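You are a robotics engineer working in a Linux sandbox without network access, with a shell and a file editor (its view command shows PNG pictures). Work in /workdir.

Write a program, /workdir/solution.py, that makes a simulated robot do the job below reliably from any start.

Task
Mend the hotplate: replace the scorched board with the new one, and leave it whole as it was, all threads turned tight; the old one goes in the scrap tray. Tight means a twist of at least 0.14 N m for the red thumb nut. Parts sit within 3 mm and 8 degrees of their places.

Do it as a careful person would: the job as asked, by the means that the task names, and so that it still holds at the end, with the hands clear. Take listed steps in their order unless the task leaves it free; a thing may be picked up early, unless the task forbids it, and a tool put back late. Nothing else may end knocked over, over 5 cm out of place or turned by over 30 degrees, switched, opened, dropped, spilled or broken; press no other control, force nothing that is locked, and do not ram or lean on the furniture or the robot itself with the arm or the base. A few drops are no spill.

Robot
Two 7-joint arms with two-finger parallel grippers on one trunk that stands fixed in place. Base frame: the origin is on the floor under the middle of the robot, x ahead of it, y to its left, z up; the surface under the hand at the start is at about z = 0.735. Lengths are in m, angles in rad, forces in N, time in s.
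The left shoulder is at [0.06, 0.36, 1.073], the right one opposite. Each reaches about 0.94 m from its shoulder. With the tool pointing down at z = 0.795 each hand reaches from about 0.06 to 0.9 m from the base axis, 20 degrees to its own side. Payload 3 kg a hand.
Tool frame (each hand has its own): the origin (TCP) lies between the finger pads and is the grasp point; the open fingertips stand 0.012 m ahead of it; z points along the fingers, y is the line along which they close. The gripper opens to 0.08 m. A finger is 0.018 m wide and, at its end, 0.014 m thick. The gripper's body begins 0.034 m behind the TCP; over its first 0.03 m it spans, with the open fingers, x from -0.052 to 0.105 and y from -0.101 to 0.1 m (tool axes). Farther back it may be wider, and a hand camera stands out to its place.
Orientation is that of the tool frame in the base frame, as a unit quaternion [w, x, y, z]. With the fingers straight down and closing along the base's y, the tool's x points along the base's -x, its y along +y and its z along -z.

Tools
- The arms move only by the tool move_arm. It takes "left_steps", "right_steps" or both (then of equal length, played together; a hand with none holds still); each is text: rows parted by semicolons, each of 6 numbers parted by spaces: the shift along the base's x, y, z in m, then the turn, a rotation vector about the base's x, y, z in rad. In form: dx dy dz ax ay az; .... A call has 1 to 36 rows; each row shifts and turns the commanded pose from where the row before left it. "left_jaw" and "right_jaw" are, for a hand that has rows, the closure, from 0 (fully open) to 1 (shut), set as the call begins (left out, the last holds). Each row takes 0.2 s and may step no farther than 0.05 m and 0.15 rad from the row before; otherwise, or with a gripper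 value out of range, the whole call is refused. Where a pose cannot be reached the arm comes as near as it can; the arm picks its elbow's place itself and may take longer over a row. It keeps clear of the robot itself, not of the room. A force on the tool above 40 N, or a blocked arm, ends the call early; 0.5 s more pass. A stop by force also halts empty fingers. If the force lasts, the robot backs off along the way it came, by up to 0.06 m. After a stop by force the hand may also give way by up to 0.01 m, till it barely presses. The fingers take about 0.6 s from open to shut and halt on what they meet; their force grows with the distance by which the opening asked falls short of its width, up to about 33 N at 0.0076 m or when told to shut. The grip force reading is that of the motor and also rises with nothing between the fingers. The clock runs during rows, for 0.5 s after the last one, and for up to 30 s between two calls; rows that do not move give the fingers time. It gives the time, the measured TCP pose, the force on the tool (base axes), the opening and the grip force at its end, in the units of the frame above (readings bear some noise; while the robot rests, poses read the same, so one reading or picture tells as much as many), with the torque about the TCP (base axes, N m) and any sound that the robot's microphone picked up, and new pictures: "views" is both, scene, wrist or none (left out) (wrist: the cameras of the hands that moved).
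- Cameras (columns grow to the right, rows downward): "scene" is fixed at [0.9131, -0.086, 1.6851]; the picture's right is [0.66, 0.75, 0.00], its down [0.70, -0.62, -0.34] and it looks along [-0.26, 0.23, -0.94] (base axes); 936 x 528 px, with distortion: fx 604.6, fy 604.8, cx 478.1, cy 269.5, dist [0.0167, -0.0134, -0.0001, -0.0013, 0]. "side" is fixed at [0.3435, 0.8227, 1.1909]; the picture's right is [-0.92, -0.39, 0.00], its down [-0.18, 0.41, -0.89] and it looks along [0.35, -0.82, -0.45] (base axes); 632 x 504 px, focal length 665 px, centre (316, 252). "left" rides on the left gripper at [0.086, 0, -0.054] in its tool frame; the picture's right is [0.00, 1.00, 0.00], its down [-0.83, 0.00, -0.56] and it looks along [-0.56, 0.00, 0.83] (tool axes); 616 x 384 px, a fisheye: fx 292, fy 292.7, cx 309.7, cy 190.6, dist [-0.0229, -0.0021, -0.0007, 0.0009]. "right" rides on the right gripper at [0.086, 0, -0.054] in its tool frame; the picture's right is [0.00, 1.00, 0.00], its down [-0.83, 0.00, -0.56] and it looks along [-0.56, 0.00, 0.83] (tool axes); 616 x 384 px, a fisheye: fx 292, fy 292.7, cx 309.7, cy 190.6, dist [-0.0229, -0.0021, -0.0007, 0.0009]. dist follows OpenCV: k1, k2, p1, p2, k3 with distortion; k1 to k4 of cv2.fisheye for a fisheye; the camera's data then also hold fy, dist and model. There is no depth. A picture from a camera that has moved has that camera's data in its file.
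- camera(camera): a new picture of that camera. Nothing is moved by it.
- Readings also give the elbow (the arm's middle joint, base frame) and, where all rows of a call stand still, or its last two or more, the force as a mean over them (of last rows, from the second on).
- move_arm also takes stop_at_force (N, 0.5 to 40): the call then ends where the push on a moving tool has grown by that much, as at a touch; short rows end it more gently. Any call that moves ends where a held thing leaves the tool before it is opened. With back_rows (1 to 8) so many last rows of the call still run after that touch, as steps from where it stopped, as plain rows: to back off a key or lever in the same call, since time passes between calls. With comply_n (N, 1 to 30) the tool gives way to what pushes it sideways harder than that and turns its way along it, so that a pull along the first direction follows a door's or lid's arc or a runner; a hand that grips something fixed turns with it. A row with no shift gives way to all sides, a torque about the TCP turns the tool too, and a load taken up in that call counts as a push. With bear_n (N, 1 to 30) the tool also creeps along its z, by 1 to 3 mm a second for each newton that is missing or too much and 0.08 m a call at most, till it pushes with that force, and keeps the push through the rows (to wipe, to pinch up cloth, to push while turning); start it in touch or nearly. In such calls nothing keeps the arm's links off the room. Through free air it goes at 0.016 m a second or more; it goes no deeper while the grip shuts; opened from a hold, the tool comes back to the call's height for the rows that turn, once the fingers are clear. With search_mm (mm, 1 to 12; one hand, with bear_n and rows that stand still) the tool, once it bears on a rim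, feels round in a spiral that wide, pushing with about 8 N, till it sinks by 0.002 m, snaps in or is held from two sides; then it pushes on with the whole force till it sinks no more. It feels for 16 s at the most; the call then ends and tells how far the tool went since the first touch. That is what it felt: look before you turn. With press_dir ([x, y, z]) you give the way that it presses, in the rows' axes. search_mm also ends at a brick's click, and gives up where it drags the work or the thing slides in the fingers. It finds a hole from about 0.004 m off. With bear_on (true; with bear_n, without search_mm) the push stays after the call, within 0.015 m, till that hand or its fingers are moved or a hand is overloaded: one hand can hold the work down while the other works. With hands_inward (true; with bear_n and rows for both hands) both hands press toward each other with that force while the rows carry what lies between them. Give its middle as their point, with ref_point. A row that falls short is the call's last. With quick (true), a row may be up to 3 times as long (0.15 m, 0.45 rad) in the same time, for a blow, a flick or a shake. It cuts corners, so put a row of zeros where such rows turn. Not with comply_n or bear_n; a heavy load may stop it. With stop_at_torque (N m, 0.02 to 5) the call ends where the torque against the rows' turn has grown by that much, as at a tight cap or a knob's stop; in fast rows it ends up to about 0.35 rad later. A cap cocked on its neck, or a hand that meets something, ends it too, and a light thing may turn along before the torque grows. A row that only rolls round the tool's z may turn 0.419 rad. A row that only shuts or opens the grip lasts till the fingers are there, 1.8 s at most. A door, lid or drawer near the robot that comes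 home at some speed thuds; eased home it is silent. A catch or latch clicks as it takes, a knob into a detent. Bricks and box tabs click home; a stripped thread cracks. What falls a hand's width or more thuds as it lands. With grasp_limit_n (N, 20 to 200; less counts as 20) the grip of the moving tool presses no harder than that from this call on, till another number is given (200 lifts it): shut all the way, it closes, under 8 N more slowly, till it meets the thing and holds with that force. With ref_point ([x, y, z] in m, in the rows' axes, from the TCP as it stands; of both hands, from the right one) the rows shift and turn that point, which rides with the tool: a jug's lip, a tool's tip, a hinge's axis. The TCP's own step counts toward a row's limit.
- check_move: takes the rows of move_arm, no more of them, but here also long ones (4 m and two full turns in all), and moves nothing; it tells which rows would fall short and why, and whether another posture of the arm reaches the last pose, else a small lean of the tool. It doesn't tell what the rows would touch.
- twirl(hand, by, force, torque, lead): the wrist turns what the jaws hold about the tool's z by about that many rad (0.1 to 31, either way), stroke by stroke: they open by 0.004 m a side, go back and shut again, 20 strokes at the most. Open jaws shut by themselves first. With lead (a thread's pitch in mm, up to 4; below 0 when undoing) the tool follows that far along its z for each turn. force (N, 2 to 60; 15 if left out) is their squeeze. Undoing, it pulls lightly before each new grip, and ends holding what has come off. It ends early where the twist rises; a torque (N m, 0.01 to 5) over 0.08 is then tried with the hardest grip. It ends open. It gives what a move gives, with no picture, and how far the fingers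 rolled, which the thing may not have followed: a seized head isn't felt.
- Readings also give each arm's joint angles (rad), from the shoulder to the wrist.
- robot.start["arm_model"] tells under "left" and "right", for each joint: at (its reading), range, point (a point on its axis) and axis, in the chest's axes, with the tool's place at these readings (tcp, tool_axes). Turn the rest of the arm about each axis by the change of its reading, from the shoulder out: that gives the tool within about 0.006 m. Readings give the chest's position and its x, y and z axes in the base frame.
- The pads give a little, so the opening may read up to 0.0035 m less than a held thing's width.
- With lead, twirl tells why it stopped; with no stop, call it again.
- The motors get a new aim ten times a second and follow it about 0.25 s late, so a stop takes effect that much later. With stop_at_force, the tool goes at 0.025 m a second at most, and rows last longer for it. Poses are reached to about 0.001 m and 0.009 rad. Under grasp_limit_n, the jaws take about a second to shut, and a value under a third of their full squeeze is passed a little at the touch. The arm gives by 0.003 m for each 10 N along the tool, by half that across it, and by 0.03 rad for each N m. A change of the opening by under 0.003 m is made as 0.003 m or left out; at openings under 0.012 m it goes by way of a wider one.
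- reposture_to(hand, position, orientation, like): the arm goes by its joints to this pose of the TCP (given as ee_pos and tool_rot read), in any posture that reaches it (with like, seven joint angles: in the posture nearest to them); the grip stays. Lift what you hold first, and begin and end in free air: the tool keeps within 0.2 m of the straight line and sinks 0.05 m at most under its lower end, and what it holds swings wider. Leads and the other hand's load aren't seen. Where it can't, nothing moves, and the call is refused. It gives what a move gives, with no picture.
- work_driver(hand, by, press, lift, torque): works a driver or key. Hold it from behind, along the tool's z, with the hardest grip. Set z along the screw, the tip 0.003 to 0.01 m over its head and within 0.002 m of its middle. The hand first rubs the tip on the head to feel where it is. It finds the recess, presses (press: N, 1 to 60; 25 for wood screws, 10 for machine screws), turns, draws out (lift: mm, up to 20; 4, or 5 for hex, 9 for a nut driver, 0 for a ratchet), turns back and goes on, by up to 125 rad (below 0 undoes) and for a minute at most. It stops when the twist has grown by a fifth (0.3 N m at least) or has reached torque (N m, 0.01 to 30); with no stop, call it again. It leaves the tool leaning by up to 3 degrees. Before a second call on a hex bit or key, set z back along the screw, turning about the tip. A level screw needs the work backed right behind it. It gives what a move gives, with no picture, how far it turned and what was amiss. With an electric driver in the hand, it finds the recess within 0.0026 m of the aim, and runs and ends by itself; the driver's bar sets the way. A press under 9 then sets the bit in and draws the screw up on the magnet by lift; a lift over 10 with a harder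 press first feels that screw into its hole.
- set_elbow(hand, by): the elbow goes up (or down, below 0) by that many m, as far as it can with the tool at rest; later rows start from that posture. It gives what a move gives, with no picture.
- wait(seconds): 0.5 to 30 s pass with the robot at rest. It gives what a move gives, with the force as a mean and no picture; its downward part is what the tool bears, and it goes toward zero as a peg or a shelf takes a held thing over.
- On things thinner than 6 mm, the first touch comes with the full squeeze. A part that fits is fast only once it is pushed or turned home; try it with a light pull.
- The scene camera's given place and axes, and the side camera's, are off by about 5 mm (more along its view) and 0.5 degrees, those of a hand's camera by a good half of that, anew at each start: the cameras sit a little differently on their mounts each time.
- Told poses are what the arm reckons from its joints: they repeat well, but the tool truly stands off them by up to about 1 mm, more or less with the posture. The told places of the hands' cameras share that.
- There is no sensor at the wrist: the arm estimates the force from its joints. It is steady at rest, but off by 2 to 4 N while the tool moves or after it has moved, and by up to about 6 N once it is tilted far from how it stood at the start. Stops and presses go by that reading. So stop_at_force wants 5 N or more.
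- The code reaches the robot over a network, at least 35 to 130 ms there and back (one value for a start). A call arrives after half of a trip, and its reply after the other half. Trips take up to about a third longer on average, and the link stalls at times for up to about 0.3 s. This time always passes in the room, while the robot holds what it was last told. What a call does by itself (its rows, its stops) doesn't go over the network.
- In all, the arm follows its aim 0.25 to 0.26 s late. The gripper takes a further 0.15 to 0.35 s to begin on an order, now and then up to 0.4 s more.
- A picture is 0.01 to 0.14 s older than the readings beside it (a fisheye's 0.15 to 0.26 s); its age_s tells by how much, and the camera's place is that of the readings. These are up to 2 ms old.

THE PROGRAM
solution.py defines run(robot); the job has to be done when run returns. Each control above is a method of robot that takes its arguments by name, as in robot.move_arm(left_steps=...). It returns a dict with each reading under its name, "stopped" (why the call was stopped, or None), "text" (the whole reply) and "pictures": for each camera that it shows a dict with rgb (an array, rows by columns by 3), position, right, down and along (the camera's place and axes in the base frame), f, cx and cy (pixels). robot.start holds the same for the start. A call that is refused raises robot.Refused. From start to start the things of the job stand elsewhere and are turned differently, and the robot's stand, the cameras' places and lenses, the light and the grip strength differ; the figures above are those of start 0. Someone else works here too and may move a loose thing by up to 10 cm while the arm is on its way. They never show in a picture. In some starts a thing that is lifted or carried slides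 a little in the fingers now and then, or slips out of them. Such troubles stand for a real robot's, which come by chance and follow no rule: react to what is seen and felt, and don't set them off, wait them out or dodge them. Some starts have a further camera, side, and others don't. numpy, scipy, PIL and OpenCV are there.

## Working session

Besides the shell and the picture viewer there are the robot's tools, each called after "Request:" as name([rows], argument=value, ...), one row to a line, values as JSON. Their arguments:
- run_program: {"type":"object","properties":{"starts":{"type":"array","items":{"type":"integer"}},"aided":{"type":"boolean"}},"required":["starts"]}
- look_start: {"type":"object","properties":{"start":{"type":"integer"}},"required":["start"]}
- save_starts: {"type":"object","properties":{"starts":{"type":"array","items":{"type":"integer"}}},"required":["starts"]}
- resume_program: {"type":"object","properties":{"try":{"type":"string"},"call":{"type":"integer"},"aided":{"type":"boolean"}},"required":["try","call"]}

Start 0 reads:
time: 0.0
left_ee_pos: [0.6015, 0.3411, 1.0477]
left_tool_rot: [0.0, 0.0, 1.0, 0.0]
left_wrist_force: [0.0, 0.0, 0.0]
left_moment: [0.0, 0.0, 0.0]
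left_opening: 0.08
left_grip_force: 0.1
left_joint angles: [0.035, 0.005, 0.0, 2.124, 0.0, 1.012, 0.035]
left_elbow: [0.1437, 0.3572, 1.388]
right_ee_pos: [0.6084, -0.1444, 0.9787]
right_tool_rot: [0.0, 0.0, 1.0, 0.0]
right_wrist_force: [0.0, 0.0, 0.0]
right_moment: [0.0, 0.0, 0.0]
right_opening: 0.08
right_grip_force: 0.0
right_joint angles: [0.288, 0.225, 0.091, 2.025, -0.026, 0.892, 0.393]
right_elbow: [0.202, -0.3101, 1.3629]
chest position: [-0.0001, -0.0001, 1.073]
chest axes: [[1.0, -0.0002, 0.0], [0.0002, 1.0, 0.0], [0.0, 0.0, 1.0]]
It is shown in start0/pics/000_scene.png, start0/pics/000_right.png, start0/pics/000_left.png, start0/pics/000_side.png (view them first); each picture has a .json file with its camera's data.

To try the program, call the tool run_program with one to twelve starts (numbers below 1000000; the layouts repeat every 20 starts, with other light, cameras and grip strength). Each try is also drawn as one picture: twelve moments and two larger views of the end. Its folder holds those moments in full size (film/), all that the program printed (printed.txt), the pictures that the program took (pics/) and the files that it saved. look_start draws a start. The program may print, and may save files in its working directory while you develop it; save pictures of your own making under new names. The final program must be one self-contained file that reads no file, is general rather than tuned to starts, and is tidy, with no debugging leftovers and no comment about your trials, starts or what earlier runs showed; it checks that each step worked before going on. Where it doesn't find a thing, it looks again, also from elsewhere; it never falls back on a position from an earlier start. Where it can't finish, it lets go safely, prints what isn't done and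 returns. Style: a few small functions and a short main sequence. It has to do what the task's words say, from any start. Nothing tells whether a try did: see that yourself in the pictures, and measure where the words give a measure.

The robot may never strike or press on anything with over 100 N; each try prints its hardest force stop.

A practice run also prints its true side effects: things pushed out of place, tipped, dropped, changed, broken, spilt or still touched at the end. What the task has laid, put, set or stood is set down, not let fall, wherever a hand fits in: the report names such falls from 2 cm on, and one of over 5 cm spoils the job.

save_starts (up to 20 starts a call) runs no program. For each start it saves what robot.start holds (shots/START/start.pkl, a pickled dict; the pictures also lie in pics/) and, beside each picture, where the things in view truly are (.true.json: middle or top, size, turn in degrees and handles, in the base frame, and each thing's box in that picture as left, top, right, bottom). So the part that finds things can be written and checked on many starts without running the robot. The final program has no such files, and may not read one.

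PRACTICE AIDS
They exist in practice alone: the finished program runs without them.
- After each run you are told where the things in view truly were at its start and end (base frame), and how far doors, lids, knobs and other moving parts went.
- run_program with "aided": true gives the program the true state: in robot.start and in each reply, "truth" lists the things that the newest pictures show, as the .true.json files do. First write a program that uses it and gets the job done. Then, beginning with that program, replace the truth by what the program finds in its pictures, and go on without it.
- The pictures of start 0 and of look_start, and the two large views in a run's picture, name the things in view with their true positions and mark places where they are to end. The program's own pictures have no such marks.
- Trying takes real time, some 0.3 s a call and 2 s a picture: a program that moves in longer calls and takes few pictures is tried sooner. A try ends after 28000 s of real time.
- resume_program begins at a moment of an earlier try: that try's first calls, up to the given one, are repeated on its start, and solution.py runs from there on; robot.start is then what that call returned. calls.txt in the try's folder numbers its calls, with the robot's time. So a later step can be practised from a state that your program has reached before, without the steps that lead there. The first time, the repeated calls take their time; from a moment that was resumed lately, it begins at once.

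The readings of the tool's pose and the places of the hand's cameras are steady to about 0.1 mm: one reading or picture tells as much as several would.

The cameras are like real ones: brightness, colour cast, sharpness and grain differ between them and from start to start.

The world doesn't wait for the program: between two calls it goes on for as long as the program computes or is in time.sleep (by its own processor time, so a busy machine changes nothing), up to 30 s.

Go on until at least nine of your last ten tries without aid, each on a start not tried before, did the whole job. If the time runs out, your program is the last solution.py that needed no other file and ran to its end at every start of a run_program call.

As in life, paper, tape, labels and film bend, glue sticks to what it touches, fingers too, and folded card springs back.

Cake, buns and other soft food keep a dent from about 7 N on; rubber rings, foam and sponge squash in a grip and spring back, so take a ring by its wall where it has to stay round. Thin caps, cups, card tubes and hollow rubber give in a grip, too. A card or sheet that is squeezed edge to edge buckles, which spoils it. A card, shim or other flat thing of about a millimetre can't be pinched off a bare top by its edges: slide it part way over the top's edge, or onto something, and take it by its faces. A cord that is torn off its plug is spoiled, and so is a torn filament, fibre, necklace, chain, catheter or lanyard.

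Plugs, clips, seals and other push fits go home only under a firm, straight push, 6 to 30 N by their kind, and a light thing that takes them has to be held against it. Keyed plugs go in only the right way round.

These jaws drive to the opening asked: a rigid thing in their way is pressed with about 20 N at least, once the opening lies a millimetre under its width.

```bash
cd /workdir; ls -laR . | head -50; for f in start0/pics/*.json; do echo $f; cat $f; echo; done; nproc; free -g; python3 -c "import cv2, numpy, scipy; print(cv2.__version__, numpy.__version__, scipy.__version__)"
```

```text
.:
total 16
drwxr-xr-x  4 agent agent 4096 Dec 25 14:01 .
drwxr-xr-x 22 root  root  4096 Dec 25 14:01 ..
drwxr-xr-x  2 agent agent 4096 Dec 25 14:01 pics
drwxr-xr-x  3 agent agent 4096 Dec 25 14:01 start0

./pics:
total 8
drwxr-xr-x 2 agent agent 4096 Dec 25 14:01 .
drwxr-xr-x 4 agent agent 4096 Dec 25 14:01 ..

./start0:
total 12
drwxr-xr-x 3 agent agent 4096 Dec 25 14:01 .
drwxr-xr-x 4 agent agent 4096 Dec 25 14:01 ..
drwxr-xr-x 2 agent agent 4096 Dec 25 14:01 pics

./start0/pics:
total 2248
drwxr-xr-x 2 agent agent   4096 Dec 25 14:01 .
drwxr-xr-x 3 agent agent   4096 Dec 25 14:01 ..
-rw-r--r-- 1 agent agent    274 Jan  1  1970 000_left.json
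-rw-r--r-- 1 agent agent 442370 Jan  1  1970 000_left.png
-rw-r--r-- 1 agent agent    272 Jan  1  1970 000_right.json
-rw-r--r-- 1 agent agent 414961 Jan  1  1970 000_right.png
-rw-r--r-- 1 agent agent    277 Jan  1  1970 000_scene.json
-rw-r--r-- 1 agent agent 838806 Jan  1  1970 000_scene.png
-rw-r--r-- 1 agent agent    199 Jan  1  1970 000_side.json
-rw-r--r-- 1 agent agent 572431 Jan  1  1970 000_side.png
start0/pics/000_left.json
{"position": [0.5157, 0.3412, 1.1018], "right": [-0.0005, 1.0, 0.0016], "down": [0.8283, -0.0005, 0.5603], "along": [0.5603, 0.0017, -0.8283], "f": 292.0, "cx": 309.7, "cy": 190.6, "fy": 292.7, "dist": [-0.0229, -0.0021, -0.0007, 0.0009], "model": "fisheye", "age_s": 0.248}
start0/pics/000_right.json
{"position": [0.5222, -0.1442, 1.0324], "right": [-0.0011, 1.0, 0.0009], "down": [0.828, 0.0003, 0.5606], "along": [0.5606, 0.0013, -0.828], "f": 292.0, "cx": 309.7, "cy": 190.6, "fy": 292.7, "dist": [-0.0229, -0.0021, -0.0007, 0.0009], "model": "fisheye", "age_s": 0.163}
start0/pics/000_scene.json
{"position": [0.9131, -0.086, 1.6851], "right": [0.6646, 0.7472, 0.0], "down": [0.7018, -0.6242, -0.3434], "along": [-0.2566, 0.2282, -0.9392], "f": 604.6, "cx": 478.1, "cy": 269.5, "fy": 604.8, "dist": [0.0167, -0.0134, -0.0001, -0.0013, 0], "model": "radial", "age_s": 0.103}
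start0/pics/000_side.json
{"position": [0.3435, 0.8227, 1.1909], "right": [-0.9199, -0.3921, 0.0], "down": [-0.1764, 0.4138, -0.8931], "along": [0.3502, -0.8216, -0.4498], "f": 664.7, "cx": 316.0, "cy": 252.0, "age_s": 0.081}
2
               total        used        free      shared  buff/cache   available
Mem:               3           0           3           0           0           3
Swap:              0           0           0
4.12.0 2.3.5 1.16.1
```

View /workdir/start0/pics/000_scene.png

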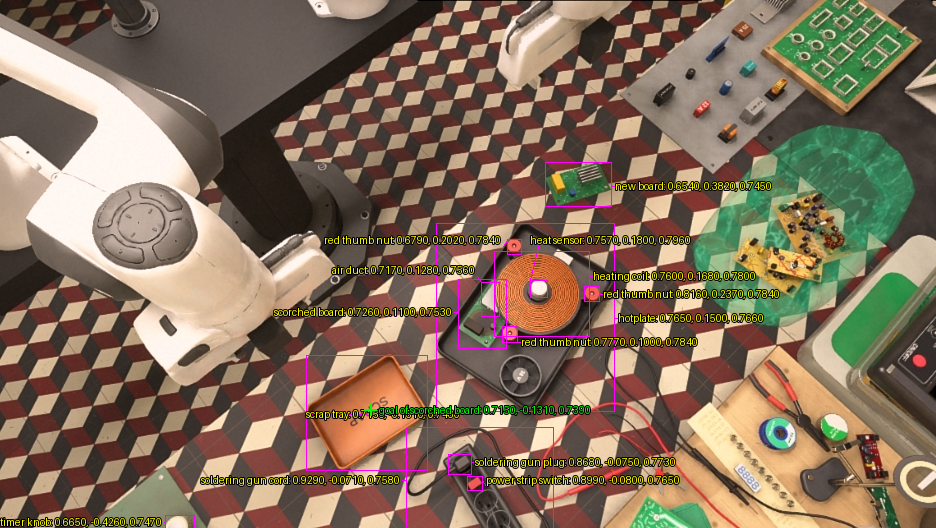

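View /workdir/start0/pics/000_right.png

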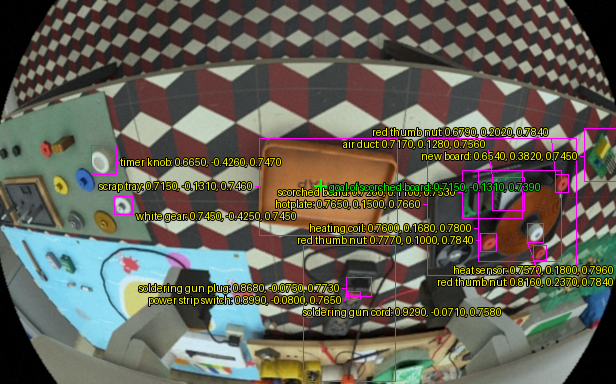

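View /workdir/start0/pics/000_left.png

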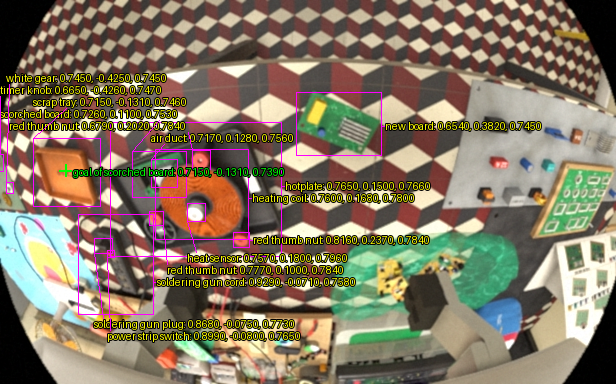

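View /workdir/start0/pics/000_side.png

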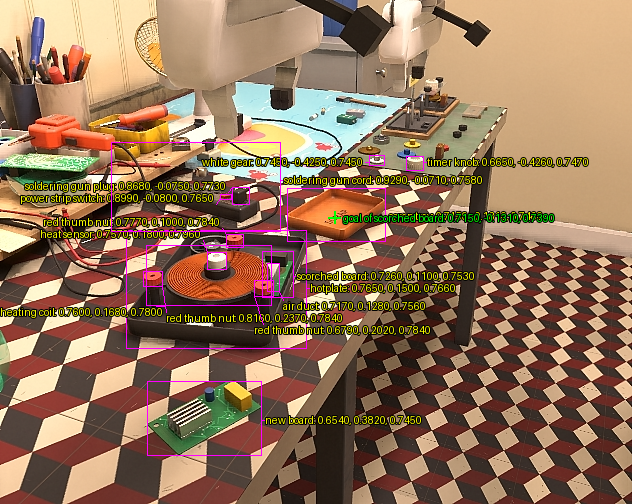

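Request:
save_starts(starts=[0,1,2,3,4,5,6,7,8,9,10,11,12,13,14,15,16,17,18,19])

```text
shots/0: start.pkl, pics/000_scene.true.json, pics/000_right.true.json, pics/000_left.true.json, pics/000_side.true.json
shots/1: start.pkl, pics/000_scene.true.json, pics/000_right.true.json, pics/000_left.true.json, pics/000_side.true.json
shots/2: start.pkl, pics/000_scene.true.json, pics/000_right.true.json, pics/000_left.true.json, pics/000_side.true.json
shots/3: start.pkl, pics/000_scene.true.json, pics/000_right.true.json, pics/000_left.true.json, pics/000_side.true.json
shots/4: start.pkl, pics/000_scene.true.json, pics/000_right.true.json, pics/000_left.true.json, pics/000_side.true.json
shots/5: start.pkl, pics/000_scene.true.json, pics/000_right.true.json, pics/000_left.true.json, pics/000_side.true.json
shots/6: start.pkl, pics/000_scene.true.json, pics/000_right.true.json, pics/000_left.true.json, pics/000_side.true.json
shots/7: start.pkl, pics/000_scene.true.json, pics/000_right.true.json, pics/000_left.true.json, pics/000_side.true.json
shots/8: start.pkl, pics/000_scene.true.json, pics/000_right.true.json, pics/000_left.true.json, pics/000_side.true.json
shots/9: start.pkl, pics/000_scene.true.json, pics/000_right.true.json, pics/000_left.true.json, pics/000_side.true.json
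shots/10: start.pkl, pics/000_scene.true.json, pics/000_right.true.json, pics/000_left.true.json, pics/000_side.true.json
shots/11: start.pkl, pics/000_scene.true.json, pics/000_right.true.json, pics/000_left.true.json, pics/000_side.true.json
shots/12: start.pkl, pics/000_scene.true.json, pics/000_right.true.json, pics/000_left.true.json, pics/000_side.true.json
shots/13: start.pkl, pics/000_scene.true.json, pics/000_right.true.json, pics/000_left.true.json, pics/000_side.true.json
shots/14: start.pkl, pics/000_scene.true.json, pics/000_right.true.json, pics/000_left.true.json, pics/000_side.true.json
shots/15: start.pkl, pics/000_scene.true.json, pics/000_right.true.json, pics/000_left.true.json, pics/000_side.true.json
shots/16: start.pkl, pics/000_scene.true.json, pics/000_right.true.json, pics/000_left.true.json, pics/000_side.true.json
shots/17: start.pkl, pics/000_scene.true.json, pics/000_right.true.json, pics/000_left.true.json, pics/000_side.true.json
shots/18: start.pkl, pics/000_scene.true.json, pics/000_right.true.json, pics/000_left.true.json, pics/000_side.true.json
shots/19: start.pkl, pics/000_scene.true.json, pics/000_right.true.json, pics/000_left.true.json, pics/000_side.true.json
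```

```bash
cd /workdir; ls shots/0 shots/0/pics; cat shots/0/pics/000_scene.true.json; echo; python3 -c "
import pickle
d=pickle.load(open('shots/0/start.pkl','rb'))
for k,v in d.items():
    if k=='pictures':
        for c,p in v.items(): print(c,{kk:(vv.shape if kk=='rgb' else vv) for kk,vv in p.items()})
    else: print(k,repr(v))
"
```

```text
shots/0:
pics
start.pkl

shots/0/pics:
000_left.json
000_left.png
000_left.true.json
000_right.json
000_right.png
000_right.true.json
000_scene.json
000_scene.png
000_scene.true.json
000_side.json
000_side.png
000_side.true.json
{"time_s": 0.0, "things": [{"name": "hotplate", "centre": [0.765, 0.15, 0.766], "size": [0.26, 0.18, 0.062], "yaw": -76.0, "tilt": 0, "foot_top_z": [0.735, 0.797], "box": [436, 223, 614, 411]}, {"name": "new board", "centre": [0.654, 0.382, 0.745], "size": [0.1, 0.058, 0.02], "yaw": -113.0, "tilt": 0, "foot_top_z": [0.735, 0.755], "box": [545, 162, 611, 206]}, {"name": "air duct", "centre": [0.717, 0.128, 0.756], "size": [0.04, 0.032, 0.022], "yaw": -76.0, "tilt": 0, "foot_top_z": [0.745, 0.766], "box": [481, 282, 499, 316]}, {"name": "heating coil", "centre": [0.76, 0.168, 0.78], "size": [0.159, 0.159, 0.018], "yaw": -76.0, "tilt": 0, "foot_top_z": [0.771, 0.789], "box": [494, 251, 589, 336]}, {"name": "heat sensor", "centre": [0.757, 0.18, 0.796], "size": [0.024, 0.024, 0.013], "yaw": -76.0, "tilt": 0, "foot_top_z": [0.789, 0.802], "box": [530, 280, 547, 297]}, {"name": "red thumb nut", "centre": [0.777, 0.1, 0.784], "size": [0.022, 0.022, 0.012], "yaw": -76.0, "tilt": 0, "foot_top_z": [0.778, 0.79], "box": [502, 326, 517, 342]}, {"name": "red thumb nut", "centre": [0.816, 0.237, 0.784], "size": [0.022, 0.022, 0.012], "yaw": -76.0, "tilt": 0, "foot_top_z": [0.778, 0.79], "box": [584, 286, 599, 301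]}, {"name": "red thumb nut", "centre": [0.679, 0.202, 0.784], "size": [0.022, 0.022, 0.012], "yaw": -76.0, "tilt": 0, "foot_top_z": [0.778, 0.79], "box": [507, 239, 521, 254]}, {"name": "scorched board", "centre": [0.726, 0.11, 0.753], "size": [0.1, 0.058, 0.02], "yaw": -76.0, "tilt": 0, "foot_top_z": [0.743, 0.763], "box": [458, 279, 506, 348]}, {"name": "scrap", "top": [0.715, -0.131, 0.739], "size": [0.144, 0.104], "yaw": -98.0}, {"name": "scrap tray", "centre": [0.715, -0.131, 0.746], "size": [0.15, 0.11, 0.022], "yaw": -98.0, "tilt": 0, "foot_top_z": [0.735, 0.757], "box": [306, 355, 427, 470]}, {"name": "soldering gun plug", "centre": [0.868, -0.075, 0.773], "size": [0.024, 0.016, 0.022], "yaw": -99.0, "tilt": 0, "foot_top_z": [0.762, 0.784], "box": [448, 454, 471, 474]}, {"name": "power strip switch", "centre": [0.899, -0.08, 0.765], "moves": "turns", "axis": [0.99, -0.16, 0.0], "pivot": [0.9, -0.08, 0.763], "now": 12.0, "shut_open": [-12.0, 12.0], "box": [467, 476, 482, 490]}, {"name": "timer knob", "centre": [0.665, -0.426, 0.747], "size": [0.032, 0.032, 0.019], "yaw": -90.0, "tilt": 0, "foot_top_z": [0.738, 0.757], "box": [165, 515, 194, 540]}, {"name": "white gear", "centre": [0.745, -0.425, 0.745], "size": [0.028, 0.028, 0.014], "yaw": -90.0, "tilt": 0, "foot_top_z": [0.738, 0.752]}, {"name": "soldering gun cord", "centre": [0.929, -0.071, 0.758], "corners": [[1.119, -0.072, 0.833], [1.119, -0.072, 0.833], [0.838, -0.033, 0.738], [0.839, -0.156, 0.744]], "top_z": 0.834, "box": [406, 427, 553, 539]}]}
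stopped None
text 'time: 0.0\nleft_ee_pos: [0.6015, 0.3411, 1.0477]\nleft_tool_rot: [0.0, 0.0, 1.0, 0.0]\nleft_wrist_force: [0.0, 0.0, 0.0]\nleft_moment: [0.0, 0.0, 0.0]\nleft_opening: 0.08\nleft_grip_force: 0.1\nleft_joint angles: [0.035, 0.005, 0.0, 2.124, 0.0, 1.012, 0.035]\nleft_elbow: [0.1437, 0.3572, 1.388]\nright_ee_pos: [0.6084, -0.1444, 0.9787]\nright_tool_rot: [0.0, 0.0, 1.0, 0.0]\nright_wrist_force: [0.0, 0.0, 0.0]\nright_moment: [0.0, 0.0, 0.0]\nright_opening: 0.08\nright_grip_force: 0.0\nright_joint angles: [0.288, 0.225, 0.091, 2.025, -0.026, 0.892, 0.393]\nright_elbow: [0.202, -0.3101, 1.3629]\nchest position: [-0.0001, -0.0001, 1.073]\nchest axes: [[1.0, -0.0002, 0.0], [0.0002, 1.0, 0.0], [0.0, 0.0, 1.0]]'
time 0.0
left_ee_pos [0.6015, 0.3411, 1.0477]
left_tool_rot [0.0, 0.0, 1.0, 0.0]
left_wrist_force [0.0, 0.0, 0.0]
left_moment [0.0, 0.0, 0.0]
left_opening 0.08
left_grip_force 0.1
left_joint angles [0.035, 0.005, 0.0, 2.124, 0.0, 1.012, 0.035]
left_elbow [0.1437, 0.3572, 1.388]
right_ee_pos [0.6084, -0.1444, 0.9787]
right_tool_rot [0.0, 0.0, 1.0, 0.0]
right_wrist_force [0.0, 0.0, 0.0]
right_moment [0.0, 0.0, 0.0]
right_opening 0.08
right_grip_force 0.0
right_joint angles [0.288, 0.225, 0.091, 2.025, -0.026, 0.892, 0.393]
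right_elbow [0.202, -0.3101, 1.3629]
chest position [-0.0001, -0.0001, 1.073]
chest axes [[1.0, -0.0002, 0.0], [0.0002, 1.0, 0.0], [0.0, 0.0, 1.0]]
scene {'position': array([ 0.9131, -0.086 ,  1.6851]), 'right': array([0.6646, 0.7472, 0.    ]), 'down': array([ 0.7018, -0.6242, -0.3434]), 'along': array([-0.2566,  0.2282, -0.9392]), 'f': 604.6, 'cx': 478.1, 'cy': 269.5, 'fy': 604.8, 'dist': array([ 0.0167, -0.0134, -0.0001, -0.0013,  0.    ]), 'model': 'radial', 'age_s': 0.103, 'rgb': (528, 936, 3)}
right {'position': array([ 0.5222, -0.1442,  1.0324]), 'right': array([-1.1e-03,  1.0e+00,  9.0e-04]), 'down': array([8.280e-01, 3.000e-04, 5.606e-01]), 'along': array([ 0.5606,  0.0013, -0.828 ]), 'f': 292.0, 'cx': 309.7, 'cy': 190.6, 'fy': 292.7, 'dist': array([-0.0229, -0.0021, -0.0007,  0.0009]), 'model': 'fisheye', 'age_s': 0.163, 'rgb': (384, 616, 3)}
left {'position': array([0.5157, 0.3412, 1.1018]), 'right': array([-5.0e-04,  1.0e+00,  1.6e-03]), 'down': array([ 8.283e-01, -5.000e-04,  5.603e-01]), 'along': array([ 0.5603,  0.0017, -0.8283]), 'f': 292.0, 'cx': 309.7, 'cy': 190.6, 'fy': 292.7, 'dist': array([-0.0229, -0.0021, -0.0007,  0.0009]), 'model': 'fisheye', 'age_s': 0.248, 'rgb': (384, 616, 3)}
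side {'position': array([0.3435, 0.8227, 1.1909]), 'right': array([-0.9199, -0.3921,  0.    ]), 'down': array([-0.1764,  0.4138, -0.8931]), 'along': array([ 0.3502, -0.8216, -0.4498]), 'f': 664.7, 'cx': 316.0, 'cy': 252.0, 'age_s': 0.081, 'rgb': (504, 632, 3)}
arm_model {'left': {'at': [0.03508, 0.00611, -0.00017, 2.12372, -0.0007, 1.01212, 0.03491], 'range': [[-2.86234, 2.86234], [-1.72788, 1.72788], [-2.86234, 2.86234], [0.10472, 3.03687], [-2.86234, 2.86234], [-0.57596, 3.12414], [-3.64774, 2.07694]], 'point': [[0.06, 0.36, 0.0], [0.06, 0.36, 0.0], [0.0619, 0.3599, 0.316], [0.1444, 0.3571, 0.3155], [0.5134, 0.3442, 0.1818], [0.5134, 0.3442, 0.1818], [0.6014, 0.3412, 0.0747]], 'axis': [[0.0, 0.0, -1.0], [0.0351, 0.9994, 0.0], [-0.0061, 0.0002, -1.0], [0.0348, 0.9994, 0.0], [-0.8472, 0.0295, 0.5304], [0.0352, 0.9994, 0.0005], [0.0003, -0.0005, 1.0]], 'slides': [False, False, False, False, False, False, False], 'tcp': [0.6013, 0.3412, -0.0253], 'tool_axes': [[-1.0, 0.0003, 0.0003], [0.0003, 1.0, 0.0005], [-0.0003, 0.0005, -1.0]]}, 'right': {'at': [0.28798, 0.2255, 0.09041, 2.02528, -0.02601, 0.89186, 0.39218], 'range': [[-2.86234, 2.86234], [-1.72788, 1.72788], [-2.86234, 2.86234], [0.10472, 3.03687], [-2.86234, 2.86234], [-0.57596, 3.12414], [-3.64774, 2.07694]], 'point': [[0.06, -0.36, 0.0], [0.06, -0.36, 0.0], [0.1277, -0.3399, 0.308], [0.2024, -0.3101, 0.2896], [0.5272, -0.178, 0.1127], [0.5272, -0.178, 0.1127], [0.6085, -0.1443, 0.0057]], 'axis': [[0.0, 0.0, 1.0], [-0.284, 0.9588, 0.0], [0.2143, 0.0635, 0.9747], [-0.3672, 0.9299, 0.0202], [0.7191, 0.2976, -0.628], [-0.3825, 0.924, -0.0001], [0.0, -0.0001, -1.0]], 'slides': [False, False, False, False, False, False, False], 'tcp': [0.6085, -0.1443, -0.0943], 'tool_axes': [[-1.0, -0.0003, 0.0], [-0.0003, 1.0, -0.0001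], [0.0, -0.0001, -1.0]]}}
```

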